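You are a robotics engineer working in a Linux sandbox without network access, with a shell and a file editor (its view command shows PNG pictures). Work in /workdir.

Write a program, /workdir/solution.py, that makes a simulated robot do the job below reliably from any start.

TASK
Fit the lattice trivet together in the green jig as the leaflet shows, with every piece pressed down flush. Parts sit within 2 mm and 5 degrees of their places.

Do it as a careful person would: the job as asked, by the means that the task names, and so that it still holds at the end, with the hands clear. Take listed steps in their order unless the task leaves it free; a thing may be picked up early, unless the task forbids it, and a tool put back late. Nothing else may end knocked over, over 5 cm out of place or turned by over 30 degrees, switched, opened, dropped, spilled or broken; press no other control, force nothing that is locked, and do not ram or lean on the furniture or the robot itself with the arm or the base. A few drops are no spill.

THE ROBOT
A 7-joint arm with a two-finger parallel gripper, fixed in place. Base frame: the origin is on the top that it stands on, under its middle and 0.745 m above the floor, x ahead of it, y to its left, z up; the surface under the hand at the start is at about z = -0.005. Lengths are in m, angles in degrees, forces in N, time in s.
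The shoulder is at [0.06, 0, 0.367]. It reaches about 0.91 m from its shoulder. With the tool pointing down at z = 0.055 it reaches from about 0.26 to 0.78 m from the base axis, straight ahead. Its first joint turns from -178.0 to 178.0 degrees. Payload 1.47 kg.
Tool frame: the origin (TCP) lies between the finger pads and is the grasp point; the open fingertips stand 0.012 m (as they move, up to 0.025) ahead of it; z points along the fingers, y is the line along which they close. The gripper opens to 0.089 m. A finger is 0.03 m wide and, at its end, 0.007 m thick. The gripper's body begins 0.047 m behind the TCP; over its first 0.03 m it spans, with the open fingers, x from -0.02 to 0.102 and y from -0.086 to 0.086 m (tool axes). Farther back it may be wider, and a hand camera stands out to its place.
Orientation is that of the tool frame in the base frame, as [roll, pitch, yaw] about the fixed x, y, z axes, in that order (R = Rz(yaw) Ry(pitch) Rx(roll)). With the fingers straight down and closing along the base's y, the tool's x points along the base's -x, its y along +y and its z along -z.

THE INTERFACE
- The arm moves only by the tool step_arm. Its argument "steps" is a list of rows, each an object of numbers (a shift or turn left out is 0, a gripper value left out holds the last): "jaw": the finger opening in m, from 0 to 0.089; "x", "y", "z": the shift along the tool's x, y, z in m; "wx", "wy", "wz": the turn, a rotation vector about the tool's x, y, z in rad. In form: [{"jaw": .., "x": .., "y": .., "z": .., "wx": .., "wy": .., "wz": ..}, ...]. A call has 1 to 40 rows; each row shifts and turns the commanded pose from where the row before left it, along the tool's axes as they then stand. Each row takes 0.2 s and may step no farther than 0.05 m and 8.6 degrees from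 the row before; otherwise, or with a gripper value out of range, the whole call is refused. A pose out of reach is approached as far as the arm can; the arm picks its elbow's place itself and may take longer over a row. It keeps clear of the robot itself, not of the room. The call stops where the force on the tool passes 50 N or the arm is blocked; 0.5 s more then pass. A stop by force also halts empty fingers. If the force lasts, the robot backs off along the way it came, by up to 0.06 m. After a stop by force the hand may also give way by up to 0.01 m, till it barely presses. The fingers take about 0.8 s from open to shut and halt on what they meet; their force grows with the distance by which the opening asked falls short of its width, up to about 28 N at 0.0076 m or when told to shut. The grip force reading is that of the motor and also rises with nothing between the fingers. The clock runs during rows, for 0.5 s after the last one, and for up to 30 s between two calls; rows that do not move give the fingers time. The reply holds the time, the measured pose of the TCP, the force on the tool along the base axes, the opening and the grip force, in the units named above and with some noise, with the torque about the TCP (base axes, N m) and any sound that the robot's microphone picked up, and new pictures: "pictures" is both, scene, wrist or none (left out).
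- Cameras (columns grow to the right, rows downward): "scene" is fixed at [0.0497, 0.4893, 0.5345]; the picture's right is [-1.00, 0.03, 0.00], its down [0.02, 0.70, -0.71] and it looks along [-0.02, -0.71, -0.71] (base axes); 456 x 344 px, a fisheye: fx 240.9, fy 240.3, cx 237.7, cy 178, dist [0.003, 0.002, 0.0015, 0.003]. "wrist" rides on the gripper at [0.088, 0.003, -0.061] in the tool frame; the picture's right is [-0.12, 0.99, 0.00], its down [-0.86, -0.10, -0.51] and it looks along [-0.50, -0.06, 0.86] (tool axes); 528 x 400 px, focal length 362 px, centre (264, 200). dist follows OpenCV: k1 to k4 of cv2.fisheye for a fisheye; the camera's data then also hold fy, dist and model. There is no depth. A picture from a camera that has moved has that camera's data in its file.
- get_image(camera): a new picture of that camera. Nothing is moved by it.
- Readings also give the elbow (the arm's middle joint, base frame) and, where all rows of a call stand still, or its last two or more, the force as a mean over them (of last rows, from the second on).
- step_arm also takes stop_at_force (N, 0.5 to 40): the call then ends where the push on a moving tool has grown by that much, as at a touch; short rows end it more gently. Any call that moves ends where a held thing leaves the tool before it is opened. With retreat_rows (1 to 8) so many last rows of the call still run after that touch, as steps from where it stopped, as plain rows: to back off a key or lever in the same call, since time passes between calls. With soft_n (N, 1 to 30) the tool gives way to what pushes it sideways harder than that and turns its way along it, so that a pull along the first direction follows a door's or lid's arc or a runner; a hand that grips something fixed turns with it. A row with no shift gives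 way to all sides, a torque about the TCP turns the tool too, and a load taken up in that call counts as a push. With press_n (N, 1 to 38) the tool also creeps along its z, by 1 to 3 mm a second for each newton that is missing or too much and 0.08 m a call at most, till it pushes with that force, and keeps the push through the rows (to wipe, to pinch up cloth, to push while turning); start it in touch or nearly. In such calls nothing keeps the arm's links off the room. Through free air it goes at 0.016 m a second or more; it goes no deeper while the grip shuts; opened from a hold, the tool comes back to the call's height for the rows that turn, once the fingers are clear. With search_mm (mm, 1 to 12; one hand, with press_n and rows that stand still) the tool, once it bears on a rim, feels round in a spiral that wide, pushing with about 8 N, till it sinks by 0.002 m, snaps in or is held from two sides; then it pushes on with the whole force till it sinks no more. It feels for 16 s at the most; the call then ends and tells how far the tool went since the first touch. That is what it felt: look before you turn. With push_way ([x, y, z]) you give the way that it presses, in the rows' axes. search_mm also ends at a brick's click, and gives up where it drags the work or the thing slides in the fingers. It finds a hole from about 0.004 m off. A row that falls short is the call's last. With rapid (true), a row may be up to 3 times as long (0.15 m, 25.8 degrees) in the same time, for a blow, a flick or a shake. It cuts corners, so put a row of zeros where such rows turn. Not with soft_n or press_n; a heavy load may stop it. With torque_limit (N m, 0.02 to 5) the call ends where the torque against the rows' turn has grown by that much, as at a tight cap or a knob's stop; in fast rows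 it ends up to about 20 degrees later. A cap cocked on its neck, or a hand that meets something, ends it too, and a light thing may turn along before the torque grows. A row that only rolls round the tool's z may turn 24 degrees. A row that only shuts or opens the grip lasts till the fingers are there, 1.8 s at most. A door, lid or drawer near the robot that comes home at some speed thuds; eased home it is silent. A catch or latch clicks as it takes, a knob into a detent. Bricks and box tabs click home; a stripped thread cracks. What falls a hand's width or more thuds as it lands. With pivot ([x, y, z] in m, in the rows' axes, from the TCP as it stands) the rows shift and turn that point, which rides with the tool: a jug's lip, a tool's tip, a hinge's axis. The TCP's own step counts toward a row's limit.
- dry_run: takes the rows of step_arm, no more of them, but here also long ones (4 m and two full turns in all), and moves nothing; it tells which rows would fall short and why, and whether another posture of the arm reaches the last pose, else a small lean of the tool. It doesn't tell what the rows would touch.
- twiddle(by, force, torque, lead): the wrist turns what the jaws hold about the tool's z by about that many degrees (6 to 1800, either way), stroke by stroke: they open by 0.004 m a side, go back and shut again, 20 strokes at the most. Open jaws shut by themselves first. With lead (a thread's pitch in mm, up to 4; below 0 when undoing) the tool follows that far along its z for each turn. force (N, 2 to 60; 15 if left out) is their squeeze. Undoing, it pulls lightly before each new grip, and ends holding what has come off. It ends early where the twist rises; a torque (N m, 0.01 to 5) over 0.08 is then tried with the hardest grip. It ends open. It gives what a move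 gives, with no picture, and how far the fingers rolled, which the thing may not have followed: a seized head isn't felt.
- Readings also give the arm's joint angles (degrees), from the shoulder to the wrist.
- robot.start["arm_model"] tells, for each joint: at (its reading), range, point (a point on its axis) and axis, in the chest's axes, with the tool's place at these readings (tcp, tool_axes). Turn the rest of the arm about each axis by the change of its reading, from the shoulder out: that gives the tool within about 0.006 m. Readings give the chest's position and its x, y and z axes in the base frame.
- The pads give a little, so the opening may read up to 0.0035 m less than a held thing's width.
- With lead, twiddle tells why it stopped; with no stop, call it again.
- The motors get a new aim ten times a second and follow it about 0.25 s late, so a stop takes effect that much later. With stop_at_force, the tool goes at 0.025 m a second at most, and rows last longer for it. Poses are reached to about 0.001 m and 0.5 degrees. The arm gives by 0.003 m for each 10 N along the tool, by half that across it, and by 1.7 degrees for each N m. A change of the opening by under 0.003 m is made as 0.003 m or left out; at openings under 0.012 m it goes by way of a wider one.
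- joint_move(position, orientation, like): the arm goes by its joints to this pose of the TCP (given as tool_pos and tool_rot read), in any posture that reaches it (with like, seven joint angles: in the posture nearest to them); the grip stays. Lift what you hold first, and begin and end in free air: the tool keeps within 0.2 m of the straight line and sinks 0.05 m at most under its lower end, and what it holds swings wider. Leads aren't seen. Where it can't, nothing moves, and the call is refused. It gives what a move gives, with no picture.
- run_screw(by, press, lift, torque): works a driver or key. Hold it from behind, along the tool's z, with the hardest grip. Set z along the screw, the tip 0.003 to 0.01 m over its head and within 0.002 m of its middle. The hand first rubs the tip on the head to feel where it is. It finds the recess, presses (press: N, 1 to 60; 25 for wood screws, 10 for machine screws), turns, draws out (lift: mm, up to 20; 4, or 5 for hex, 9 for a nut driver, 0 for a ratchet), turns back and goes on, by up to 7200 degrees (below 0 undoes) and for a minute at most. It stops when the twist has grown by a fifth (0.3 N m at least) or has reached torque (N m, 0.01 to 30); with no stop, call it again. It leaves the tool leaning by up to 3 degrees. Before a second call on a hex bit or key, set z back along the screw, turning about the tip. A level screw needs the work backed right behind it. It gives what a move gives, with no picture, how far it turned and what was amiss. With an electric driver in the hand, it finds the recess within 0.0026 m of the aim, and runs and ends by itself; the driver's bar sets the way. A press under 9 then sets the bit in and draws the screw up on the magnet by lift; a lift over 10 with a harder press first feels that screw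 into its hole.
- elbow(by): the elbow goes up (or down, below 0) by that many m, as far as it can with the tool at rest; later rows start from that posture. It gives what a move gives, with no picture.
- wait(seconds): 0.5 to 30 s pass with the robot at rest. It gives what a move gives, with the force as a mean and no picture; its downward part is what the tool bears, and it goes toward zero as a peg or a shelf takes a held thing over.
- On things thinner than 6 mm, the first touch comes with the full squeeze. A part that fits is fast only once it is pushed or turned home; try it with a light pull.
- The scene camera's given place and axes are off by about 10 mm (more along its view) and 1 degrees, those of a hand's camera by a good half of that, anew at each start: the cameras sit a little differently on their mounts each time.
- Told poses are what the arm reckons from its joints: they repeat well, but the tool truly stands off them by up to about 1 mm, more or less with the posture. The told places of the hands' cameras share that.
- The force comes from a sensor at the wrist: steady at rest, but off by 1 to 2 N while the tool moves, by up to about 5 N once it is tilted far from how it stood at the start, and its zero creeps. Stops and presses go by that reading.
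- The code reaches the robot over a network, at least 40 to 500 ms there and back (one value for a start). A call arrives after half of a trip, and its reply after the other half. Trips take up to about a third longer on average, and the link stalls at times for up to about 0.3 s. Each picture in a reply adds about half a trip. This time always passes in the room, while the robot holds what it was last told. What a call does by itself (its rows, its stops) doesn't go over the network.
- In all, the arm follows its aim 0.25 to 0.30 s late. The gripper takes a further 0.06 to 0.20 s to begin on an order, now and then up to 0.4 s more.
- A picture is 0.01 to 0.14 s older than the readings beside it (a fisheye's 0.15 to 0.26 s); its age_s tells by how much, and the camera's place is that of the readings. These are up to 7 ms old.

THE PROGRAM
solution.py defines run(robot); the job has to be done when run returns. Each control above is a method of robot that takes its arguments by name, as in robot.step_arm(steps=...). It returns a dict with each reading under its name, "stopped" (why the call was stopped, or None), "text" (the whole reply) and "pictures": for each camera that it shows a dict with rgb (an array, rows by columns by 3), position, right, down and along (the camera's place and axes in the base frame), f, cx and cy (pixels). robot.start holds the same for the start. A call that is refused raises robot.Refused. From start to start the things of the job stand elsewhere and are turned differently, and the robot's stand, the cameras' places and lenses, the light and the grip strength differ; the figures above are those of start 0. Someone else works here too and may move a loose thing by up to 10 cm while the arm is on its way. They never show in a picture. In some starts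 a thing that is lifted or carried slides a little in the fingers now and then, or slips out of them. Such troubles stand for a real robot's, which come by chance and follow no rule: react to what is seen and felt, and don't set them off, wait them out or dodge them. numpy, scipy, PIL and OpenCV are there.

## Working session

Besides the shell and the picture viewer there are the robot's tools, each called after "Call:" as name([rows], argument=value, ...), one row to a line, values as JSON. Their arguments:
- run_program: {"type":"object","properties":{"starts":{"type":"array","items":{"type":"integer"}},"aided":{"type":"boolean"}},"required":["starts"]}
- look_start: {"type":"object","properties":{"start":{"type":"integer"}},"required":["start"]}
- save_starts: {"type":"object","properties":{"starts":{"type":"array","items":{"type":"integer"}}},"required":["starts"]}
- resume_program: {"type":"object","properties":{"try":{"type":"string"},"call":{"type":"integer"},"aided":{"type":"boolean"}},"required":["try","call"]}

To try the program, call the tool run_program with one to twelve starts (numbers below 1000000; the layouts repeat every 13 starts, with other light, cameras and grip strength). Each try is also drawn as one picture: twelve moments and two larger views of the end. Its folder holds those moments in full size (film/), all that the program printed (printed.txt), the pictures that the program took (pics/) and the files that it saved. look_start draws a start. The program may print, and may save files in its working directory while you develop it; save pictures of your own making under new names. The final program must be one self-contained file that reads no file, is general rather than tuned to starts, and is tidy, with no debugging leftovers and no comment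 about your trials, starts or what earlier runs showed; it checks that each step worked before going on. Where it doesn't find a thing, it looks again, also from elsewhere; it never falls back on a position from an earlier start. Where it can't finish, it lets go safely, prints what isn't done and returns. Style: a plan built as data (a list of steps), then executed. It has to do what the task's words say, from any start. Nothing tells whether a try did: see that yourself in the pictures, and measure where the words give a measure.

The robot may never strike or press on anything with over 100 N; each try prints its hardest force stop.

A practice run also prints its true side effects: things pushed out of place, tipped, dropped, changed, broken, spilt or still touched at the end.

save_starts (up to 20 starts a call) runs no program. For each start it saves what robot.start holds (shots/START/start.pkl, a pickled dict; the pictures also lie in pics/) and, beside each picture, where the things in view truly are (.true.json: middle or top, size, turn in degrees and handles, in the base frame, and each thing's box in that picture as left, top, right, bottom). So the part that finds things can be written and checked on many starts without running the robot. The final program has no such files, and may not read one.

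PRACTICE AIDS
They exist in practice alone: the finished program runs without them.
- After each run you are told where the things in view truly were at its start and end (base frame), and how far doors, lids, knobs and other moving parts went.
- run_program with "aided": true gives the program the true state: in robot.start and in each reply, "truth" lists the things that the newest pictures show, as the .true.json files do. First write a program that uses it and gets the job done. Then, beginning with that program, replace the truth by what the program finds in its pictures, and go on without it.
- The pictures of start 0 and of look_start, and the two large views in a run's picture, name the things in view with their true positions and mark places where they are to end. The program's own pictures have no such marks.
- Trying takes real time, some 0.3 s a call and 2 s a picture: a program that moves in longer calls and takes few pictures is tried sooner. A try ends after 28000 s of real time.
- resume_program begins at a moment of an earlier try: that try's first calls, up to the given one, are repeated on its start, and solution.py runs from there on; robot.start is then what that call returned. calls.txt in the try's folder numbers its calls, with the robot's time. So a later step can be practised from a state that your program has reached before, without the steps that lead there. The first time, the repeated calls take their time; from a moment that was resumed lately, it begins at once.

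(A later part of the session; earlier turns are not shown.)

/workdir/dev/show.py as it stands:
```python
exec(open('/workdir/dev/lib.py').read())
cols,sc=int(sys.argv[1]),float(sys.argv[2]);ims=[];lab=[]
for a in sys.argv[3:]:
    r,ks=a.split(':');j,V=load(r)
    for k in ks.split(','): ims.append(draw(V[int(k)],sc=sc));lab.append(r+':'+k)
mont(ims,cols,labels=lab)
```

Call:
run_program(starts=[0,1,5,6,7,8,9,10,11,12], aided=true)

```text
start 0: the program ran to its end; ended at 654 s after 415 calls; force stops 0; side effects: none; picture: runs/019_start0/film.png
truly, at the start (base frame, m): short trivet strip middle [0.699, -0.149, 0.014], turned -158.0 degrees; long trivet strip middle [0.712, -0.344, 0.014], turned 11.0 degrees; short trivet strip middle [0.716, -0.191, 0.014], turned -158.0 degrees; long trivet strip middle [0.72, -0.389, 0.014], turned 11.0 degrees; short trivet strip middle [0.71, -0.243, 0.014], turned -157.0 degrees; long trivet strip middle [0.729, -0.434, 0.014], turned 11.0 degrees; pale diagonal middle [0.311, -0.247, 0.014], turned -9.0 degrees; pale diagonal middle [0.303, -0.292, 0.014], turned -9.0 degrees; pale diagonal middle [0.296, -0.337, 0.014], turned -11.0 degrees; pale diagonal middle [0.289, -0.382, 0.014], turned 172.0 degrees; short strip holder middle [0.716, -0.191, 0.003], turned -158.0 degrees
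truly, at the end (base frame, m): short trivet strip middle [0.435, -0.351, 0.017], turned 94.0 degrees; long trivet strip middle [0.488, -0.348, 0.017], turned 4.0 degrees; short trivet strip middle [0.488, -0.348, 0.017], turned 94.0 degrees; long trivet strip middle [0.492, -0.401, 0.017], turned 4.0 degrees; short trivet strip middle [0.541, -0.344, 0.017], turned 94.0 degrees; long trivet strip middle [0.485, -0.295, 0.017], turned 4.0 degrees; pale diagonal middle [0.517, -0.373, 0.017], turned 49.0 degrees; pale diagonal middle [0.513, -0.32, 0.017], turned -42.0 degrees; pale diagonal middle [0.464, -0.376, 0.017], turned -41.0 degrees; pale diagonal middle [0.46, -0.323, 0.017], turned -131.0 degrees; leaflet middle [0.437, -0.553, 0.118], turned -175.0 degrees; diagonal holder middle [0.3, -0.315, 0.003], turned 171.0 degrees; long strip holder middle [0.718, -0.358, 0.003], turned -179.0 degrees; short strip holder middle [0.716, -0.191, 0.003], turned -158.0 degrees
The trivet is fitted together and pressed flush.

start 1: the program ran to its end; ended at 266 s after 138 calls; force stops 1, the hardest at 50 N; side effects: none; picture: runs/019_start1/film.png
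truly, at the start (base frame, m): short trivet strip middle [0.649, -0.16, 0.012], turned 166.0 degrees; long trivet strip middle [0.742, -0.436, 0.012], turned -33.0 degrees; short trivet strip middle [0.638, -0.204, 0.012], turned 166.0 degrees; long trivet strip middle [0.717, -0.474, 0.012], turned -33.0 degrees; short trivet strip middle [0.627, -0.249, 0.012], turned 166.0 degrees; long trivet strip middle [0.692, -0.513, 0.012], turned -33.0 degrees; pale diagonal middle [0.263, -0.15, 0.012], turned -10.0 degrees; pale diagonal middle [0.255, -0.195, 0.012], turned -10.0 degrees; pale diagonal middle [0.247, -0.24, 0.012], turned -10.0 degrees; pale diagonal middle [0.24, -0.286, 0.012], turned -10.0 degrees; short strip holder middle [0.638, -0.204, 0.0], turned 166.0 degrees; diagonal holder middle [0.251, -0.218, 0.0], turned 170.0 degrees
truly, at the end (base frame, m): short trivet strip middle [0.388, -0.398, 0.014], turned 87.0 degrees; long trivet strip middle [0.754, -0.413, 0.012], turned -35.0 degrees; short trivet strip middle [0.441, -0.4, 0.014], turned 86.0 degrees; long trivet strip middle [0.728, -0.451, 0.012], turned -35.0 degrees; short trivet strip middle [0.494, -0.404, 0.014], turned 86.0 degrees; long trivet strip middle [0.656, -0.47, 0.018], turned -30.0 degrees; pale diagonal middle [0.263, -0.15, 0.012], turned -10.0 degrees; pale diagonal middle [0.255, -0.195, 0.012], turned -10.0 degrees; pale diagonal middle [0.247, -0.24, 0.012], turned -10.0 degrees; pale diagonal middle [0.24, -0.286, 0.012], turned -10.0 degrees; leaflet middle [0.354, -0.611, 0.116], turned 179.0 degrees
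long strip 1: the arm stopped: stopped in row 8: the held thing left the tool; the commanded pose is now the measured one
Stopped: long strip 1 couldn't be fitted. Not done: long strip 1, long strip 2, long strip 3, diagonal 1, diagonal 2, diagonal 3, diagonal 4.

start 5: the program ran to its end; ended at 626 s after 427 calls; force stops 1, the hardest at 50 N; side effects: none; picture: runs/019_start5/film.png
truly, at the start (base frame, m): short trivet strip middle [0.602, -0.087, 0.014], turned -157.0 degrees; long trivet strip middle [0.729, -0.269, 0.014], turned 3.0 degrees; short trivet strip middle [0.608, -0.132, 0.014], turned -157.0 degrees; long trivet strip middle [0.732, -0.311, 0.014], turned 3.0 degrees; short trivet strip middle [0.635, -0.165, 0.014], turned -157.0 degrees; long trivet strip middle [0.734, -0.354, 0.014], turned 3.0 degrees; pale diagonal middle [0.247, -0.259, 0.014], turned -4.0 degrees; pale diagonal middle [0.244, -0.302, 0.014], turned -4.0 degrees; pale diagonal middle [0.241, -0.344, 0.014], turned -4.0 degrees; short strip holder middle [0.618, -0.126, 0.003], turned -157.0 degrees
truly, at the end (base frame, m): short trivet strip middle [0.45, -0.335, 0.015], turned 96.0 degrees; long trivet strip middle [0.499, -0.33, 0.015], turned 6.0 degrees; short trivet strip middle [0.499, -0.33, 0.015], turned 96.0 degrees; long trivet strip middle [0.504, -0.379, 0.015], turned 6.0 degrees; short trivet strip middle [0.548, -0.324, 0.015], turned 96.0 degrees; long trivet strip middle [0.734, -0.354, 0.014], turned 3.0 degrees; pale diagonal middle [0.472, -0.308, 0.015], turned 52.0 degrees; pale diagonal middle [0.526, -0.352, 0.015], turned 52.0 degrees; pale diagonal middle [0.521, -0.302, 0.015], turned -39.0 degrees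; pale diagonal middle [0.477, -0.357, 0.015], turned -38.0 degrees; leaflet middle [0.426, -0.55, 0.126], turned -177.0 degrees; short strip holder middle [0.619, -0.127, 0.003], turned -156.0 degrees; long strip holder middle [0.732, -0.311, 0.003], turned -177.0 degrees; diagonal holder middle [0.243, -0.323, 0.003], turned 176.0 degrees
long strip 3: no such piece was found
The trivet is fitted together and pressed flush.

start 6: the program ran to its end; ended at 83 s after 43 calls; force stops 0; side effects: none; picture: runs/019_start6/film.png
truly, at the start (base frame, m): short trivet strip middle [0.594, -0.237, 0.012], turned -161.0 degrees; long trivet strip middle [0.656, -0.481, 0.012], turned -9.0 degrees; short trivet strip middle [0.609, -0.282, 0.012], turned -161.0 degrees; long trivet strip middle [0.648, -0.528, 0.012], turned -9.0 degrees; short trivet strip middle [0.625, -0.327, 0.012], turned -161.0 degrees; long trivet strip middle [0.64, -0.575, 0.012], turned -9.0 degrees; pale diagonal middle [0.188, -0.278, 0.012], turned 171.0 degrees; pale diagonal middle [0.182, -0.325, 0.012], turned -8.0 degrees; pale diagonal middle [0.176, -0.372, 0.012], turned -8.0 degrees; pale diagonal middle [0.169, -0.419, 0.012], turned -8.0 degrees; short strip holder middle [0.609, -0.282, 0.0], turned -161.0 degrees
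truly, at the end (base frame, m): long trivet strip middle [0.656, -0.481, 0.012], turned -9.0 degrees; long trivet strip middle [0.648, -0.528, 0.012], turned -9.0 degrees; short trivet strip middle [0.625, -0.327, 0.012], turned -161.0 degrees; long trivet strip middle [0.64, -0.575, 0.012], turned -9.0 degrees; pale diagonal middle [0.188, -0.278, 0.012], turned 171.0 degrees; pale diagonal middle [0.182, -0.325, 0.012], turned -8.0 degrees; pale diagonal middle [0.176, -0.372, 0.012], turned -8.0 degrees; pale diagonal middle [0.169, -0.419, 0.012], turned -8.0 degrees; diagonal holder middle [0.179, -0.349, 0.0], turned 172.0 degrees; leaflet middle [0.234, -0.571, 0.118], turned 172.0 degrees; short strip holder middle [0.609, -0.282, 0.0], turned -161.0 degrees; worn sleeve middle [-0.031, -0.275, 0.027], turned 141.0 degrees; long strip holder middle [0.648, -0.528, 0.0], turned 171.0 degrees
short strip 1: the piece isn't where it was seen
short strip 1: its top is -12.3 mm off flush
Stopped: short strip 1 couldn't be fitted. Not done: short strip 1, short strip 2, short strip 3, long strip 1, long strip 2, long strip 3, diagonal 1, diagonal 2, diagonal 3, diagonal 4.

start 7: the program ran to its end; ended at 172 s after 96 calls; force stops 0; side effects: none; picture: runs/019_start7/film.png
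truly, at the start (base frame, m): short trivet strip middle [0.572, 0.397, 0.011], turned -171.0 degrees; long trivet strip middle [0.816, 0.203, 0.011], turned 14.0 degrees; short trivet strip middle [0.578, 0.355, 0.011], turned -171.0 degrees; long trivet strip middle [0.826, 0.163, 0.011], turned 14.0 degrees; short trivet strip middle [0.584, 0.314, 0.011], turned -171.0 degrees; long trivet strip middle [0.837, 0.122, 0.011], turned 14.0 degrees; pale diagonal middle [0.318, 0.121, 0.011], turned 36.0 degrees; pale diagonal middle [0.342, 0.087, 0.011], turned 36.0 degrees; pale diagonal middle [0.367, 0.053, 0.011], turned 36.0 degrees; pale diagonal middle [0.391, 0.019, 0.011], turned 36.0 degrees; diagonal holder middle [0.355, 0.07, 0.001], turned -144.0 degrees; worn sleeve middle [0.248, -0.13, 0.03], turned -167.0 degrees; short strip holder middle [0.578, 0.355, 0.001], turned -171.0 degrees
truly, at the end (base frame, m): short trivet strip middle [0.599, 0.257, -0.004], turned -177.0 degrees; long trivet strip middle [0.816, 0.203, 0.011], turned 14.0 degrees; short trivet strip middle [0.618, 0.068, 0.013], turned 130.0 degrees; long trivet strip middle [0.826, 0.163, 0.011], turned 14.0 degrees; short trivet strip middle [0.581, 0.037, 0.013], turned 130.0 degrees; long trivet strip middle [0.837, 0.122, 0.011], turned 14.0 degrees; pale diagonal middle [0.318, 0.121, 0.011], turned 36.0 degrees; pale diagonal middle [0.342, 0.087, 0.011], turned 36.0 degrees; pale diagonal middle [0.367, 0.053, 0.011], turned 36.0 degrees; pale diagonal middle [0.391, 0.019, 0.011], turned 36.0 degrees; leaflet middle [0.7, -0.143, 0.118], turned -144.0 degrees
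short strip 3: the arm stopped: stopped in row 14: the held thing left the tool; the commanded pose is now the measured one
Stopped: short strip 3 couldn't be fitted. Not done: short strip 3, long strip 1, long strip 2, long strip 3, diagonal 1, diagonal 2, diagonal 3, diagonal 4.

start 8: the program ran to its end; ended at 549 s after 380 calls; force stops 1, the hardest at 50 N; side effects: none; picture: runs/019_start8/film.png
truly, at the start (base frame, m): short trivet strip middle [0.731, -0.035, 0.014], turned 171.0 degrees; long trivet strip middle [0.776, -0.272, 0.014], turned -11.0 degrees; short trivet strip middle [0.715, -0.078, 0.014], turned 171.0 degrees; long trivet strip middle [0.767, -0.315, 0.014], turned -11.0 degrees; short trivet strip middle [0.709, -0.121, 0.014], turned 171.0 degrees; long trivet strip middle [0.758, -0.358, 0.014], turned -11.0 degrees; pale diagonal middle [0.277, -0.113, 0.014], turned -14.0 degrees; pale diagonal middle [0.266, -0.156, 0.014], turned -14.0 degrees; pale diagonal middle [0.256, -0.199, 0.014], turned -14.0 degrees; pale diagonal middle [0.245, -0.242, 0.014], turned -14.0 degrees; diagonal holder middle [0.261, -0.177, 0.004], turned 166.0 degrees; short strip holder middle [0.715, -0.078, 0.004], turned 171.0 degrees; leaflet middle [0.455, -0.529, 0.122], turned -173.0 degrees
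truly, at the end (base frame, m): short trivet strip middle [0.57, -0.303, 0.016], turned 96.0 degrees; long trivet strip middle [0.519, -0.309, 0.016], turned 7.0 degrees; short trivet strip middle [0.519, -0.309, 0.016], turned 96.0 degrees; long trivet strip middle [0.525, -0.36, 0.016], turned 7.0 degrees; short trivet strip middle [0.468, -0.315, 0.016], turned 96.0 degrees; long trivet strip middle [0.513, -0.258, 0.016], turned 7.0 degrees; pale diagonal middle [0.547, -0.331, 0.016], turned 51.0 degrees; pale diagonal middle [0.542, -0.28, 0.016], turned -39.0 degrees; pale diagonal middle [0.496, -0.337, 0.016], turned -38.0 degrees; pale diagonal middle [0.491, -0.287, 0.016], turned 51.0 degrees; leaflet middle [0.455, -0.529, 0.122], turned -173.0 degrees; long strip holder middle [0.767, -0.315, 0.004], turned 169.0 degrees; diagonal holder middle [0.261, -0.177, 0.004], turned 166.0 degrees; short strip holder middle [0.715, -0.078, 0.004], turned 171.0 degrees
The trivet is fitted together and pressed flush.

start 9: the program ran to its end; ended at 401 s after 329 calls; force stops 0; side effects: none; picture: runs/019_start9/film.png
truly, at the start (base frame, m): short trivet strip middle [0.694, -0.119, 0.014], turned 168.0 degrees; long trivet strip middle [0.699, -0.373, 0.014], turned -9.0 degrees; short trivet strip middle [0.685, -0.161, 0.014], turned 168.0 degrees; long trivet strip middle [0.692, -0.415, 0.014], turned -9.0 degrees; short trivet strip middle [0.67, -0.202, 0.014], turned 168.0 degrees; long trivet strip middle [0.685, -0.458, 0.014], turned -9.0 degrees; pale diagonal middle [0.247, -0.228, 0.014], turned -38.0 degrees; diagonal holder middle [0.208, -0.279, 0.004], turned 142.0 degrees
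truly, at the end (base frame, m): short trivet strip middle [0.457, -0.371, 0.016], turned 90.0 degrees; long trivet strip middle [0.464, -0.371, 0.026], turned -1.0 degrees; short trivet strip middle [0.506, -0.371, 0.016], turned 90.0 degrees; long trivet strip middle [0.692, -0.415, 0.014], turned -9.0 degrees; short trivet strip middle [0.395, -0.37, 0.016], turned 92.0 degrees; long trivet strip middle [0.685, -0.458, 0.014], turned -9.0 degrees; pale diagonal middle [0.221, -0.262, 0.014], turned -38.0 degrees; pale diagonal middle [0.195, -0.296, 0.014], turned -38.0 degrees; pale diagonal middle [0.168, -0.329, 0.014], turned 141.0 degrees; leaflet middle [0.35, -0.591, 0.123], turned 180.0 degrees
long strip 1: the piece didn't go into its place
Stopped: long strip 1 couldn't be fitted. Not done: long strip 1, long strip 2, long strip 3, diagonal 1, diagonal 2, diagonal 3, diagonal 4.

start 10: the program ran to its end; ended at 767 s after 410 calls; force stops 1, the hardest at 50 N; side effects: none; picture: runs/019_start10/film.png
truly, at the start (base frame, m): short trivet strip middle [0.612, -0.088, 0.016], turned -150.0 degrees; long trivet strip middle [0.764, -0.341, 0.016], turned -6.0 degrees; short trivet strip middle [0.635, -0.129, 0.016], turned -150.0 degrees; long trivet strip middle [0.759, -0.387, 0.016], turned -6.0 degrees; short trivet strip middle [0.658, -0.169, 0.016], turned -150.0 degrees; long trivet strip middle [0.755, -0.433, 0.016], turned -6.0 degrees; pale diagonal middle [0.317, -0.115, 0.016], turned -4.0 degrees; pale diagonal middle [0.314, -0.161, 0.016], turned -3.0 degrees; pale diagonal middle [0.31, -0.207, 0.016], turned -4.0 degrees; pale diagonal middle [0.307, -0.253, 0.016], turned -4.0 degrees; worn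 sleeve middle [0.052, -0.276, 0.033], turned -126.0 degrees; diagonal holder middle [0.312, -0.184, 0.005], turned 176.0 degrees; leaflet middle [0.386, -0.545, 0.12], turned 176.0 degrees
truly, at the end (base frame, m): short trivet strip middle [0.441, -0.349, 0.018], turned 92.0 degrees; long trivet strip middle [0.496, -0.4, 0.018], turned 2.0 degrees; short trivet strip middle [0.494, -0.347, 0.018], turned 92.0 degrees; long trivet strip middle [0.494, -0.347, 0.018], turned 2.0 degrees; short trivet strip middle [0.548, -0.345, 0.018], turned 92.0 degrees; long trivet strip middle [0.493, -0.293, 0.018], turned 2.0 degrees; pale diagonal middle [0.522, -0.372, 0.018], turned 47.0 degrees; pale diagonal middle [0.52, -0.319, 0.018], turned -43.0 degrees; pale diagonal middle [0.468, -0.375, 0.018], turned -43.0 degrees; pale diagonal middle [0.467, -0.321, 0.018], turned 47.0 degrees; leaflet middle [0.386, -0.545, 0.12], turned 176.0 degrees; diagonal holder middle [0.312, -0.184, 0.005], turned 176.0 degrees; short strip holder middle [0.635, -0.129, 0.005], turned -150.0 degrees; long strip holder middle [0.76, -0.356, 0.005], turned 169.0 degrees
The trivet is fitted together and pressed flush.

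start 11: the program ran to its end; ended at 213 s after 113 calls; force stops 0; side effects: none; picture: runs/019_start11/film.png
truly, at the start (base frame, m): short trivet strip middle [0.69, -0.039, 0.015], turned 161.0 degrees; long trivet strip middle [0.732, -0.312, 0.015], turned 20.0 degrees; short trivet strip middle [0.675, -0.083, 0.015], turned 161.0 degrees; long trivet strip middle [0.748, -0.355, 0.015], turned 20.0 degrees; short trivet strip middle [0.652, -0.123, 0.015], turned 162.0 degrees; long trivet strip middle [0.764, -0.398, 0.015], turned 20.0 degrees; pale diagonal middle [0.263, -0.281, 0.015], turned 7.0 degrees; pale diagonal middle [0.269, -0.326, 0.015], turned 7.0 degrees; pale diagonal middle [0.275, -0.372, 0.015], turned 7.0 degrees; pale diagonal middle [0.28, -0.418, 0.015], turned 7.0 degrees; diagonal holder middle [0.272, -0.349, 0.004], turned -173.0 degrees; leaflet middle [0.469, -0.549, 0.123], turned -173.0 degrees; worn sleeve middle [0.059, -0.304, 0.032], turned -169.0 degrees
truly, at the end (base frame, m): short trivet strip middle [0.69, -0.039, 0.015], turned 161.0 degrees; long trivet strip middle [0.732, -0.312, 0.015], turned 20.0 degrees; short trivet strip middle [0.499, -0.321, 0.017], turned 97.0 degrees; long trivet strip middle [0.748, -0.355, 0.015], turned 20.0 degrees; short trivet strip middle [0.447, -0.328, 0.017], turned 97.0 degrees; long trivet strip middle [0.764, -0.398, 0.015], turned 20.0 degrees; pale diagonal middle [0.263, -0.281, 0.015], turned 7.0 degrees; pale diagonal middle [0.269, -0.326, 0.015], turned 7.0 degrees; pale diagonal middle [0.275, -0.372, 0.015], turned 7.0 degrees; pale diagonal middle [0.28, -0.418, 0.015], turned 7.0 degrees; leaflet middle [0.469, -0.549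, 0.123], turned -173.0 degrees
short strip 3: no such piece was found
Stopped: short strip 3 couldn't be fitted. Not done: short strip 3, long strip 1, long strip 2, long strip 3, diagonal 1, diagonal 2, diagonal 3, diagonal 4.

start 12: the program ran to its end; ended at 674 s after 469 calls; force stops 2, the hardest at 50 N; side effects: none; picture: runs/019_start12/film.png
truly, at the start (base frame, m): short trivet strip middle [0.745, 0.003, 0.013], turned 162.0 degrees; long trivet strip middle [0.743, -0.214, 0.013], turned 17.0 degrees; short trivet strip middle [0.731, -0.039, 0.013], turned 162.0 degrees; long trivet strip middle [0.756, -0.257, 0.013], turned 17.0 degrees; short trivet strip middle [0.717, -0.082, 0.013], turned 162.0 degrees; long trivet strip middle [0.769, -0.299, 0.013], turned 17.0 degrees; pale diagonal middle [0.27, -0.182, 0.013], turned -9.0 degrees; pale diagonal middle [0.263, -0.226, 0.013], turned -9.0 degrees; leaflet middle [0.45, -0.454, 0.124], turned -173.0 degrees; diagonal holder middle [0.274, -0.16, 0.002], turned 171.0 degrees
truly, at the end (base frame, m): short trivet strip middle [0.556, -0.239, 0.015], turned 95.0 degrees; long trivet strip middle [0.505, -0.244, 0.015], turned 6.0 degrees; short trivet strip middle [0.505, -0.244, 0.015], turned 95.0 degrees; long trivet strip middle [0.51, -0.295, 0.015], turned 6.0 degrees; short trivet strip middle [0.453, -0.249, 0.015], turned 95.0 degrees; long trivet strip middle [0.5, -0.192, 0.015], turned 6.0 degrees; pale diagonal middle [0.533, -0.267, 0.015], turned 51.0 degrees; pale diagonal middle [0.528, -0.215, 0.015], turned -40.0 degrees; pale diagonal middle [0.481, -0.272, 0.015], turned -39.0 degrees; pale diagonal middle [0.477, -0.22, 0.015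], turned 51.0 degrees; leaflet middle [0.45, -0.454, 0.124], turned -173.0 degrees; diagonal holder middle [0.274, -0.16, 0.002], turned 171.0 degrees; long strip holder middle [0.756, -0.256, 0.002], turned -164.0 degrees; short strip holder middle [0.731, -0.039, 0.002], turned 162.0 degrees
The trivet is fitted together and pressed flush.
```

```bash
cd /workdir; echo S5; grep -A22 "===== long strip 3" runs/019_start5/out.txt | cut -c1-150; echo S6; grep -A22 "===== short strip 1" runs/019_start6/out.txt | cut -c1-150 | grep -v END; echo S11;  grep -A22 "===== short strip 3" runs/019_start11/out.txt | cut -c1-150| grep -v END; echo S9; grep -A30 "===== short strip 1" runs/019_start9/out.txt | cut -c1-150
```

```text
S5
===== long strip 3 call 229
 view 29 call 231 t 334.1 [-15.8, 63.7, -23.2, 44.3, 22.6, 65.2, -6.7]
 view 30 call 233 t 337.4 [5.7, 25.4, -30.2, 85.5, 16.0, 52.8, -7.4]
 view 31 call 235 t 341.3 [-12.9, 55.9, -24.3, 61.2, 24.7, 52.2, -10.3]
 view 32 call 237 t 346.1 [-9.2, -49.0, -29.6, 149.3, -33.2, 59.1, 31.1]
 view 33 call 239 t 350.3 [18.2, -29.2, -26.3, 139.8, -20.6, 48.2, 18.9]
 view 34 call 241 t 354.9 [-17.1, 51.9, -34.9, 44.0, 29.6, 70.0, -8.2]
 view 35 call 243 t 358.8 [-8.7, 57.5, -32.3, 61.5, 32.6, 53.6, -13.2]
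 view 36 call 245 t 363.4 [9.1, -13.3, -63.1, 121.5, -18.7, 45.6, 15.8]
long strip 3: no such piece was found
 view 37 call 250 t 372.8 [15.4, 19.3, -47.4, 126.3, 25.5, 32.8, -16.8]
  measure seated long [-0.55 -1.69  0.77  0.75  0.13] sup 0.60 ends 1.00 n 124 TRUE [ -0.3 -47.8  -1.6] yaw -1 tilt 0
  press 20 -0.4 call 254
  press 20 -0.4 call 257
  press 20 -0.4 call 260
===== diagonal 1 call 260
 view 38 call 262 t 395.4 [11.1, 26.9, -37.4, 85.4, 20.3, 53.6, -9.9]
 view 39 call 264 t 400.5 [-4.0, -51.1, -33.1, 148.4, -36.9, 61.9, 34.1]
 view 40 call 266 t 404.4 [4.5, -21.8, -68.1, 150.9, -38.8, 33.0, 29.9]
  measure upright diagonal [-0.68 -0.87  0.14  0.    0.05] sup 1.00 ends 1.00 n 76 TRUE [-1.1  0.  -0.1] yaw -0 tilt 0
  measure upright diagonal [-0.64 -0.17  0.19  0.    0.08] sup 1.00 ends 1.00 n 76 TRUE [-1.2  0.3 -0.1] yaw -0 tilt 0
  measure upright diagonal [-1.02  0.28  0.15  0.    0.2 ] sup 1.00 ends 1.00 n 76 TRUE [-0.8 -0.1 -0.1] yaw -0 tilt 0
 view 41 call 269 t 409.6 [50.9, -31.1, -118.8, 147.3, -60.5, 31.4, -11.5]
S6
===== short strip 1 call 21
 view 7 call 23 t 47.7 [92.1, -30.4, -109.6, 98.7, -38.7, 54.3, 25.4]
 view 8 call 25 t 52.2 [107.3, -42.3, -121.8, 105.9, -49.3, 48.5, 32.1]
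  measure upright short [ 1.01  1.07 -0.16  0.    1.18] sup 0.90 ends 0.68 n 111 TRUE [ 4.2 -4.7  0.5] yaw -0 tilt 0
  measure upright short [ 1.19  0.39 -0.23  0.   -0.78] sup 0.90 ends 0.72 n 112 TRUE [ 3.6 -5.5  0.5] yaw -0 tilt 0
  measure upright short [ 3.21 -0.36 -0.1   0.   -0.88] sup 0.63 ends 0.39 n 102 TRUE [11.5 -6.6  0.4] yaw -0 tilt 0
 view 9 call 28 t 57.4 [111.9, -60.5, -125.0, 97.2, -59.1, 56.2, -9.3]
  measure grasp short [-0.89  2.41 -0.11  0.   -0.09] sup 0.29 ends 0.16 n 112 TRUE [ 5.1 -7.1  0.6] yaw -0 tilt 0
short strip 1: the piece isn't where it was seen
 view 10 call 33 t 65.6 [49.7, -18.9, -106.6, 138.7, -36.7, 30.3, 27.8]
  measure seated short [-0.65  1.46 -0.91 -0.83  0.31] sup 0.57 ends 0.46 n 106 TRUE [-117.1  287.8    0.9] yaw -65 tilt 0
  press 20 -12.3 call 37
short strip 1: its top is -12.3 mm off flush
Stopped: short strip 1 couldn't be fitted. Not done: short strip 1, short strip 2, short strip 3, long strip 1, long strip 2, long strip 3, diagonal 1
S11
===== short strip 3 call 89
 view 15 call 91 t 160.8 [12.6, 26.4, -20.1, 106.5, 13.9, 39.4, -9.2]
 view 16 call 93 t 165.1 [6.4, 13.7, -28.5, 100.0, 8.8, 48.1, -5.5]
 view 17 call 95 t 170.7 [14.9, 27.2, -20.6, 105.1, 14.4, 40.0, -9.5]
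 view 18 call 97 t 176.4 [-14.3, -62.8, -25.8, 155.6, -31.8, 67.2, 27.4]
 view 19 call 99 t 181.6 [13.3, -40.9, -23.0, 147.5, -22.0, 52.2, 17.2]
 view 20 call 101 t 187.6 [-5.9, 36.5, -40.2, 72.4, 27.5, 59.6, -13.5]
 view 21 call 103 t 193.5 [-2.5, -28.0, -50.7, 131.2, -31.3, 50.1, 23.3]
short strip 3: no such piece was found
 view 22 call 108 t 204.5 [9.4, 25.4, -44.4, 116.8, 28.8, 38.0, -19.8]
  measure seated short [-2.    2.29 -0.12 -0.02 -0.27] sup 0.40 ends 0.16 n 112 TRUE [  1.9 -55.6  -0.4] yaw 1 tilt 0
 view 23 call 110 t 207.6 [10.1, 20.5, -51.9, 89.6, 18.5, 68.2, -11.4]
Stopped: short strip 3 couldn't be fitted. Not done: short strip 3, long strip 1, long strip 2, long strip 3, diagonal 1, diagonal 2, diagonal 3, diag
S9
===== short strip 1 call 19
 view 6 call 21 t 42.8 [-10.3, 20.7, -20.2, 90.7, 9.6, 50.0, -7.1]
 view 7 call 23 t 47.8 [-1.9, 32.9, -11.2, 96.0, 9.6, 41.9, -6.7]
  measure upright short [ 1.63 -0.55 -0.13  0.   -0.17] sup 0.93 ends 0.78 n 112 TRUE [ 0.1 -0.5  0.3] yaw 0 tilt 0
  measure upright short [ 0.88 -0.04 -0.28 -0.   -0.24] sup 0.83 ends 0.59 n 112 TRUE [ 0.8 -0.5  0.4] yaw 0 tilt 0
  measure upright short [ 1.13 -0.31 -0.5   0.   -0.3 ] sup 0.85 ends 0.62 n 112 TRUE [ 0.5 -0.3  0.7] yaw 0 tilt 0
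 view 8 call 26 t 52.4 [-10.6, 52.6, -10.4, 80.6, 10.9, 47.9, -12.2]
  measure grasp short [ 0.17 -0.71 -0.33  0.    0.03] sup 0.80 ends 0.72 n 112 TRUE [-0.   0.2  0.6] yaw 0 tilt 0
  hold [-0.08  0.   15.8 ] [180.  -0.   0.] w 0.0056 20.4 call 29
 view 9 call 32 t 64.9 [-18.7, 37.6, -27.7, 117.6, 32.0, 32.3, 20.8]
  measure in_hand held short [ 0.68 -0.15  0.    0.   -0.31] sup 0.74 ends 1.00 n 42 TRUE [-0.6 -0.  -1.5] yaw 0 tilt 0
  seat [ 0.02 -0.31 -0.31] -0.00
  lower insert 4.5 left 2.4 off [0.4  0.17] F [-0.11 -1.6   5.3 ] T [-0.01  0.05  0.01] call 39
 view 10 call 43 t 76.9 [-17.5, 35.3, -29.2, 118.0, 29.8, 34.1, 21.6]
  measure seated short [-0.09 -0.03 -0.07 -0.12  0.31] sup 0.96 ends 0.84 n 112 TRUE [0.6 0.3 0.3] yaw 1 tilt 0
  press 20 -0.3 call 47
===== short strip 2 call 47
 view 11 call 49 t 87.4 [-3.8, 32.8, -13.4, 96.5, 11.2, 41.8, -7.8]
  measure upright short [ 0.84  0.23 -0.2   0.   -0.22] sup 0.94 ends 0.81 n 112 TRUE [-0.5 -0.   0.4] yaw 0 tilt 0
  measure upright short [ 0.74  0.64 -0.15  0.   -0.27] sup 0.95 ends 0.91 n 112 TRUE [-0.4 -0.4  0.3] yaw 0 tilt 0
 view 12 call 52 t 92.0 [-3.0, 53.1, -10.3, 79.7, 11.0, 48.2, -4.6]
  measure grasp short [-0.7   0.05  0.07  0.   -0.11] sup 0.93 ends 0.84 n 112 TRUE [ 0.2 -0.1  0.3] yaw 0 tilt 0
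  hold [ 0.28  0.   14.96] [180.    0.2   0. ] w 0.0056 20.3 call 55
 view 13 call 58 t 105.1 [-16.9, 42.3, -27.2, 109.0, 31.7, 36.2, 25.4]
  measure in_hand held short [ 0.09  0.12  0.    0.   -0.34] sup 0.90 ends 1.00 n 40 TRUE [-0.1 -0.3  0.1] yaw -0 tilt 1
  seat [-0.23  0.22 -0.52] 0.01
  lower insert 4.5 left 0.6 off [-0.11  0.25] F [-2.01 -1.58  7.1 ] T [-0.09  0.   -0.02] call 67
 view 14 call 71 t 118.5 [-16.1, 40.4, -28.4, 109.2, 30.0, 38.2, 26.6]
  measure seated short [-0.84 -0.19 -0.61  0.21  0.  ] sup 0.96 ends 0.88 n 112 TRUE [0.5 0.2 0.9] yaw -0 tilt 0
  press 20 -0.4 call 75
===== short strip 3 call 75
```

```bash
cd /workdir; grep -A16 "===== short strip 3" runs/019_start9/out.txt | cut -c1-150; head -20 runs/019_start6/out.txt | cut -c1-150;  python3 dev/show.py 3 1 019_start5:29,37 019_start11:15 019_start6:1,2,3,4,5,6,8,10 019_start9:17
```

```text
===== short strip 3 call 75
 view 15 call 77 t 128.8 [-2.2, 33.2, -13.0, 95.9, 10.9, 41.9, -7.7]
  measure upright short [ 0.52 -0.08 -0.11  0.   -0.27] sup 0.76 ends 0.62 n 112 TRUE [ 0.1 -0.4  0.3] yaw 0 tilt 0
 view 16 call 80 t 133.2 [-6.5, 53.2, -10.8, 79.7, 11.8, 48.2, -8.5]
  measure grasp short [-0.03  0.16 -0.25  0.    0.04] sup 0.87 ends 0.66 n 112 TRUE [ 0.1 -0.6  0.5] yaw 0 tilt 0
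  hold [-0.75  0.   15.7 ] [180.  -0.   0.] w 0.0056 20.3 call 83
 view 17 call 86 t 145.5 [-15.8, 47.6, -27.3, 98.8, 31.2, 41.0, 30.1]
  measure in_hand held short [ 0.1  -0.01  0.    0.   -0.24] sup 0.82 ends 1.00 n 40 TRUE [-0.1 -0.1  0.7] yaw -0 tilt 0
  seat [-0.27  0.14 -0.27] -0.00
  lower insert 4.5 left 0.2 off [0.19 0.12] F [-0.9  -0.49  5.3 ] T [-0.06  0.04 -0.02] call 95
 view 18 call 99 t 159.6 [-15.6, 45.3, -27.5, 100.3, 30.7, 41.4, 30.1]
  measure seated short [-0.56  0.54 -0.92 -0.02  0.11] sup 0.90 ends 0.66 n 112 TRUE [1.3 0.2 1.2] yaw -0 tilt 0
  press 20 -0.3 call 103
===== long strip 1 call 103
 view 19 call 105 t 169.9 [-8.7, 21.3, -22.9, 90.0, 11.8, 50.7, -8.3]
 view 20 call 107 t 173.8 [-25.8, 56.3, -19.7, 59.8, 20.3, 51.6, -9.2]
  measure upright long [-1.93 -0.41 -0.02  0.   -1.08] sup 0.99 ends 1.00 n 115 TRUE [-0.1  0.2  0.2] yaw 0 tilt 0
 view 0 call 5 t 8.6 [23.8, -54.5, -28.2, 161.8, -49.0, 29.6, 34.7]
  spot 0.33 [781.7 275.1   7.5]
 view 1 call 7 t 13.6 [-6.7, -59.5, -34.8, 160.5, -60.1, 37.1, 42.1]
  spot 0.79 [ 363.8 -381.1    7.5]
 view 2 call 9 t 17.9 [20.5, -23.8, -62.9, 126.1, -32.1, 48.6, 25.6]
  spot 0.82 [ 363.9 -379.9    7.5]
  cal [ 364.75 -378.31    5.37] 1.0363 sup 1.00 [ 0.64 -0.02 -0.78]
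 view 3 call 11 t 22.2 [65.8, -17.8, -118.1, 136.7, -38.1, 24.0, 29.3]
  cal [ 363.22 -377.66    2.12] 1.0436 sup 1.00 [ 0.28 -0.82 -0.44]
 view 4 call 13 t 26.1 [83.1, -25.6, -136.5, 119.4, -25.1, 44.3, 93.2]
  cal [ 363.31 -376.11    7.1 ] 1.0383 sup 0.87 [-0.9   2.07 -2.77]
 view 5 call 15 t 30.2 [80.3, -38.7, -130.9, 123.3, -47.7, 39.8, 33.9]
  cal [ 363.16 -376.01    7.02] 1.0386 sup 0.89 [-0.7   1.97 -2.71]
 view 6 call 17 t 34.8 [66.0, -45.6, -111.0, 123.3, -56.4, 53.1, -49.6]
  cal [ 363.3  -376.07    7.07] 1.0381 sup 0.81 [-0.83  1.86 -2.57]
  press 8 -2.7 call 21
  cal [ 363.42 -376.19    4.4 ] 1.0398 sup 0.81 [-0.77  0.36 -0.71]
  jig True (array([ 363.42, -376.19,    4.4 ]), np.float64(-5.9440648756206045)) 1.0397500181238248 [-0.77  0.36 -0.71] [-0.05 -0.27 -0.19]
===== short strip 1 call 21
 view 7 call 23 t 47.7 [92.1, -30.4, -109.6, 98.7, -38.7, 54.3, 25.4]
```

View /tmp/m.png

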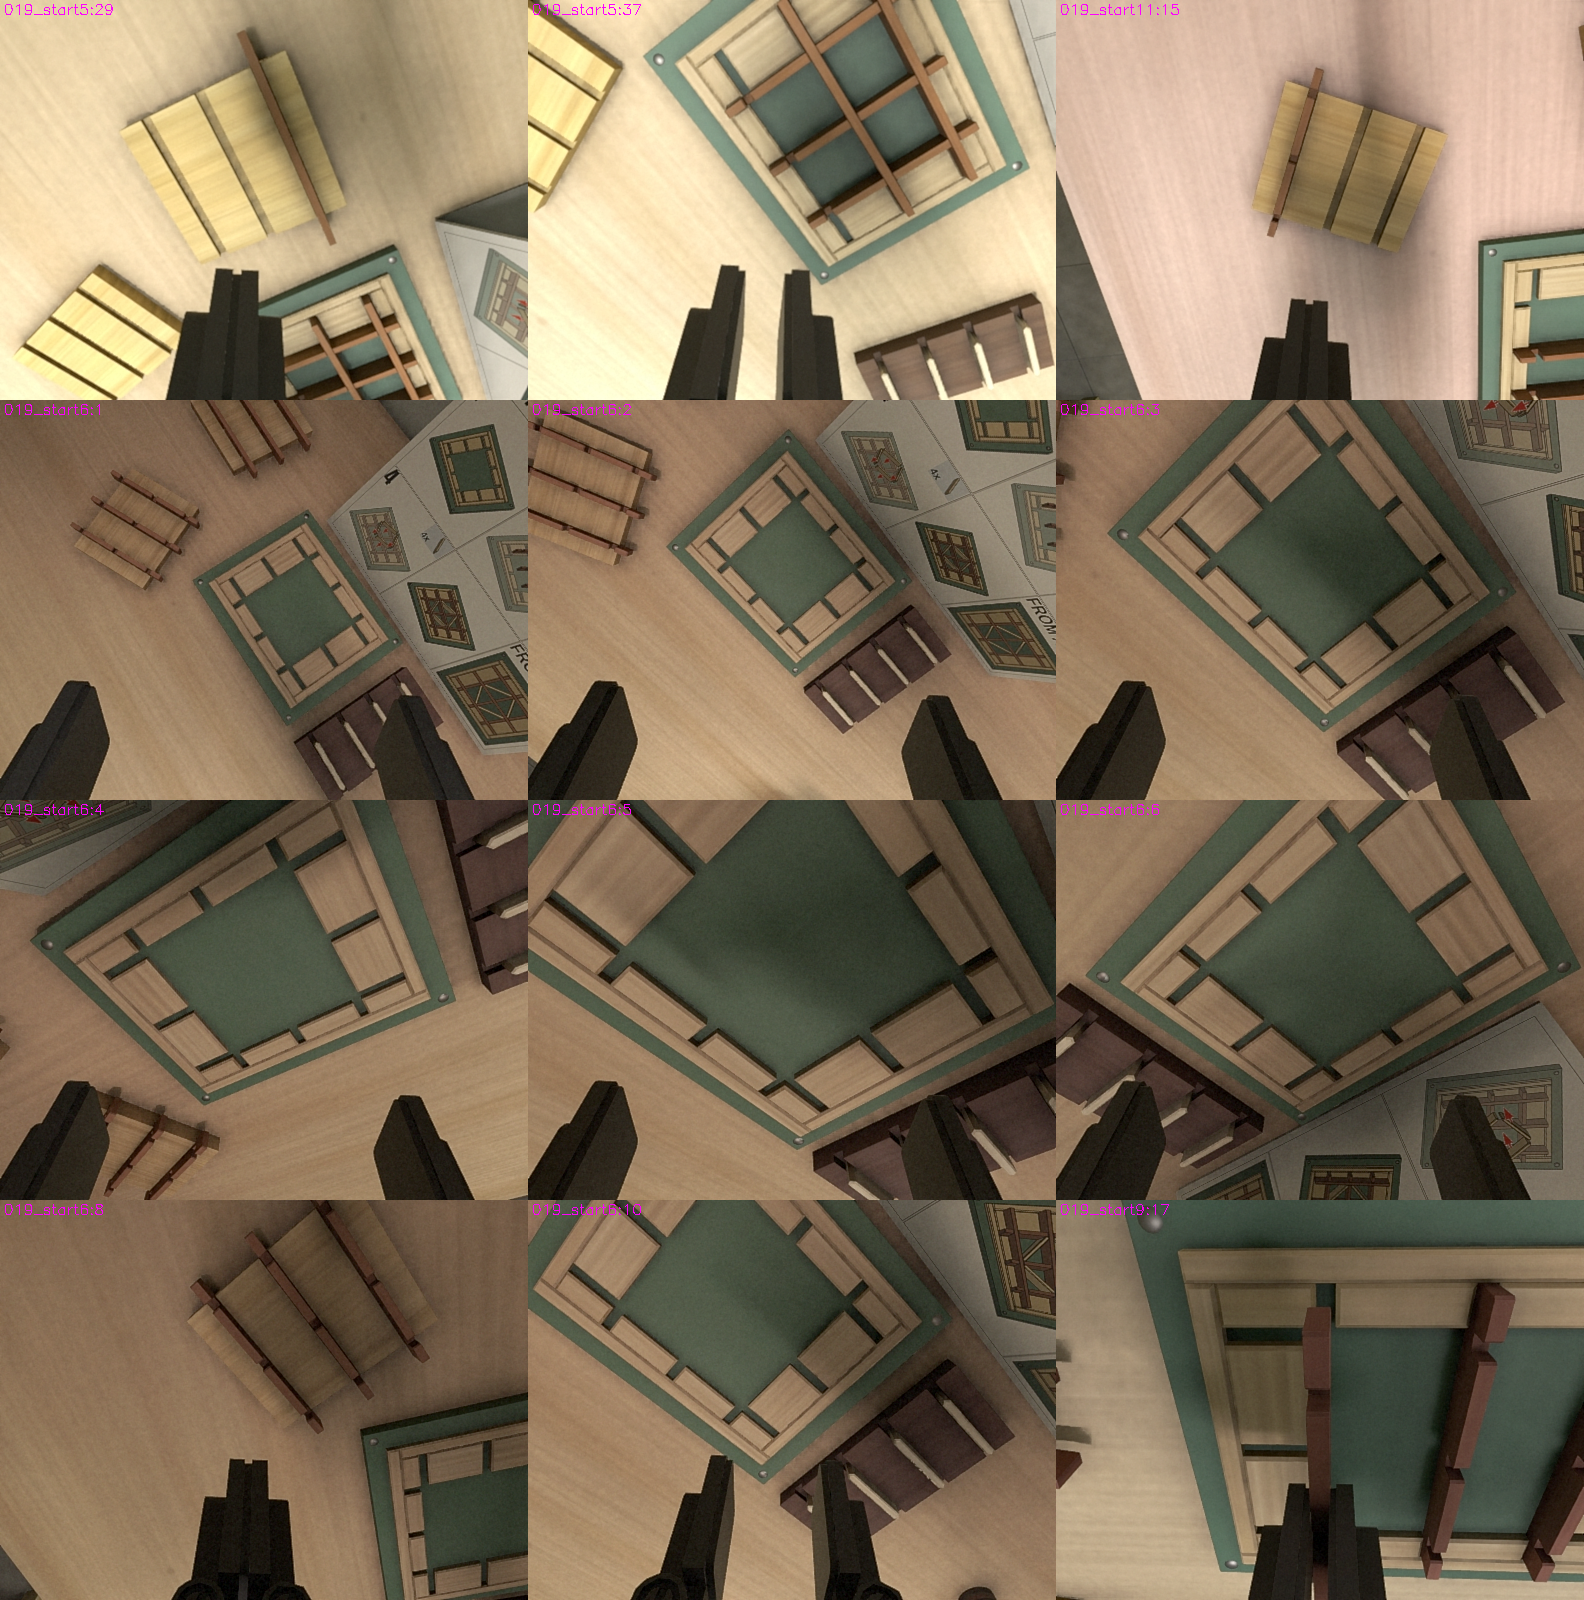

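```bash
cd /workdir; grep -A40 "===== long strip 1" runs/019_start9/out.txt | cut -c1-150; grep -A12 "===== long strip 1" runs/019_start1/out.txt | cut -c1-150;  python3 dev/show.py 3 1 019_start9:18,19,20,22,23,24 019_start1:22,23 019_start7:18
```

```text
===== long strip 1 call 103
 view 19 call 105 t 169.9 [-8.7, 21.3, -22.9, 90.0, 11.8, 50.7, -8.3]
 view 20 call 107 t 173.8 [-25.8, 56.3, -19.7, 59.8, 20.3, 51.6, -9.2]
  measure upright long [-1.93 -0.41 -0.02  0.   -1.08] sup 0.99 ends 1.00 n 115 TRUE [-0.1  0.2  0.2] yaw 0 tilt 0
  measure upright long [ 1.73  0.12 -0.09  0.    0.9 ] sup 0.99 ends 1.00 n 124 TRUE [-0.1 -0.8  0.3] yaw 0 tilt 0
  measure upright long [ 0.19  0.02 -0.    0.    0.93] sup 0.99 ends 1.00 n 99 TRUE [0.3 0.1 0.2] yaw 0 tilt 0
 view 21 call 110 t 178.3 [-26.4, 70.8, -9.5, 49.7, 18.5, 48.0, -30.7]
  measure grasp long [-0.32  0.26 -0.13  0.   -0.06] sup 0.95 ends 1.00 n 97 TRUE [ 0.6 -0.1  0.3] yaw 0 tilt 0
  hold [-21.82   0.    12.88] [180.  -14.3   0. ] w 0.0056 20.3 call 113
 view 22 call 116 t 190.4 [-42.7, 36.4, 0.2, 115.5, 29.2, 20.0, -69.3]
  measure in_hand held long [-1.92  0.13  0.    0.   -0.08] sup 0.94 ends 1.00 n 35 TRUE [ 1.6 -0.   0.8] yaw 0 tilt 0
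  seat [ 0.32  0.15 -0.25] 0.02
  lower insert 4.5 left 8.4 off [ 0.34 -0.55] F [-1.49  1.71  6.5 ] T [ 0.05  0.19 -0.02] call 127
  lower insert 4.5 left 7.9 off [-0.06 -0.14] F [-1.4   1.11  4.9 ] T [ 0.04 -0.01  0.04] call 138
  lower insert 4.5 left 9.5 off [ 0.24 -0.05] F [-0.99  2.    8.2 ] T [ 0.05  0.16 -0.04] call 149
  lower insert 4.5 left 9.3 off [0.24 0.45] F [-2.09  2.11  6.3 ] T [ 0.06 -0.07  0.01] call 159
  lower insert 4.5 left 9.4 off [ 0.44 -0.75] F [-0.4  0.7  5.8] T [ 0.05 -0.04  0.01] call 169
  lower insert 4.5 left 9.3 off [0.24 0.05] F [-1.19  1.9   7.8 ] T [0.07 0.27 0.04] call 180
  lower insert 4.5 left 5.8 off [ 0.44 -0.25] F [-0.4  0.5  4.9] T [-0.01  0.22  0.  ] call 192
  lower insert 4.5 left 9.5 off [-0.16  0.35] F [-0.89  2.4   7.6 ] T [ 0.07 -0.03  0.05] call 203
  lower insert 4.5 left 9.5 off [ 0.14 -0.85] F [-0.99  1.5   4.9 ] T [ 0.04 -0.11  0.04] call 213
  lower insert 4.5 left 8.9 off [ 0.74 -0.34] F [-0.2  0.9  4.4] T [0.06 0.06 0.02] call 223
  lower insert 4.5 left 9.4 off [ 0.14 -0.06] F [-0.6  1.1  4.6] T [ 0.06 -0.08  0.04] call 233
  lower insert 4.5 left 9.6 off [ 0.64 -0.44] F [-1.59  1.51  6.6 ] T [ 0.05  0.2  -0.01] call 243
  lower insert 4.5 left 9.6 off [ 0.64 -0.04] F [0.1 0.7 4.8] T [ 0.04 -0.08  0.06] call 253
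  lower insert 4.5 left 9.5 off [0.64 0.44] F [-2.49  2.81  8.2 ] T [ 0.1   0.02 -0.01] call 264
  lower insert 4.5 left 9.3 off [ 0.94 -1.26] F [-1.89  2.11  8.  ] T [ 0.06  0.21 -0.02] call 275
  lower insert 4.5 left 16.5 off [ 1.63 -1.54] F [0.7 0.2 5.8] T [-0.01  0.07  0.01] call 281
  lower insert 4.5 left 9.3 off [ 0.74 -0.16] F [-0.99  1.5   6.3 ] T [ 0.04  0.17 -0.02] call 291
  lower insert 4.5 left 16.5 off [1.54 0.16] F [-0.19  1.9   5.  ] T [ 0.07 -0.18  0.07] call 297
  lower insert 4.5 left 11.0 off [ 1.04 -1.24] F [0.1 0.6 5.5] T [ 0.08 -0.02  0.01] call 306
  lower insert 4.5 left 18.9 off [-0.06 -0.06] F [-1.6   0.21  5.8 ] T [ 0.01 -0.08  0.02] call 310
  lower insert 4.5 left 10.8 off [ 0.44 -0.76] F [-0.3  0.7  4.9] T [ 0.07  0.02 -0.01] call 319
long strip 1: the piece didn't go into its place
 view 23 call 324 t 394.1 [-20.5, 17.7, -23.5, 122.7, 13.0, 31.7, -9.6]
  measure seated long [ 1.93  0.14 -0.08 -0.2   1.02] sup 0.40 ends 0.12 n 124 TRUE [ 5.1  0.1 10.3] yaw -2 tilt 2
 view 24 call 326 t 396.8 [-21.6, 15.2, -26.5, 92.3, 8.1, 64.4, -6.3]
Stopped: long strip 1 couldn't be fitted. Not done: long strip 1, long strip 2, long strip 3, diagonal 1, diagonal 2, diagonal 3, diagonal 4.
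END short strip 1 TRUE [ -1.5 -12.7   0.3] yaw 2 tilt 90
END short strip 2 TRUE [-0.4  0.   0.3] yaw -0 tilt 0
END short strip 3 TRUE [-0.2 -0.2  0.3] yaw -0 tilt 0
===== long strip 1 call 107
 view 20 call 109 t 205.0 [18.2, 39.4, -69.8, 86.3, 46.1, 62.5, -26.7]
 view 21 call 111 t 209.4 [-11.2, 68.0, -53.8, 56.8, 58.7, 56.5, -23.2]
  measure upright long [-0.02 -0.56  0.06  0.   -0.82] sup 0.83 ends 0.00 n 120 TRUE [-22.1   1.8   0.4] yaw -0 tilt 0
  measure upright long [ 0.01  0.14  0.09  0.   -0.96] sup 0.85 ends 0.00 n 120 TRUE [-20.2   1.8   0.4] yaw -0 tilt 0
 view 22 call 113 t 215.0 [68.0, 58.4, -144.5, 150.2, 42.0, 67.5, -37.7]
 view 23 call 115 t 219.4 [83.9, 53.5, -128.1, 138.2, 52.9, 68.3, -42.9]
 view 24 call 117 t 224.6 [-17.6, 55.7, -63.0, 52.0, 54.4, 74.2, -20.2]
 view 25 call 119 t 229.2 [-7.9, 68.8, -55.3, 56.2, 60.3, 57.3, -23.0]
  measure upright long [ 0.92 -0.23  0.1   0.   -0.86] sup 1.00 ends 1.00 n 124 TRUE [0.7 1.2 0.4] yaw -0 tilt 0
  measure upright long [ 0.    0.    0.08  0.   -0.94] sup 0.84 ends 0.00 n 120 TRUE [-21.1   1.1   0.4] yaw -0 tilt 0
  measure upright long [-0.01 -0.26  0.    0.   -0.9 ] sup 0.72 ends 0.00 n 120 TRUE [-22.5   1.7   0.5] yaw -0 tilt 0
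 view 26 call 122 t 234.2 [-18.9, 81.7, -51.4, 48.1, 66.5, 50.7, -30.0]
```

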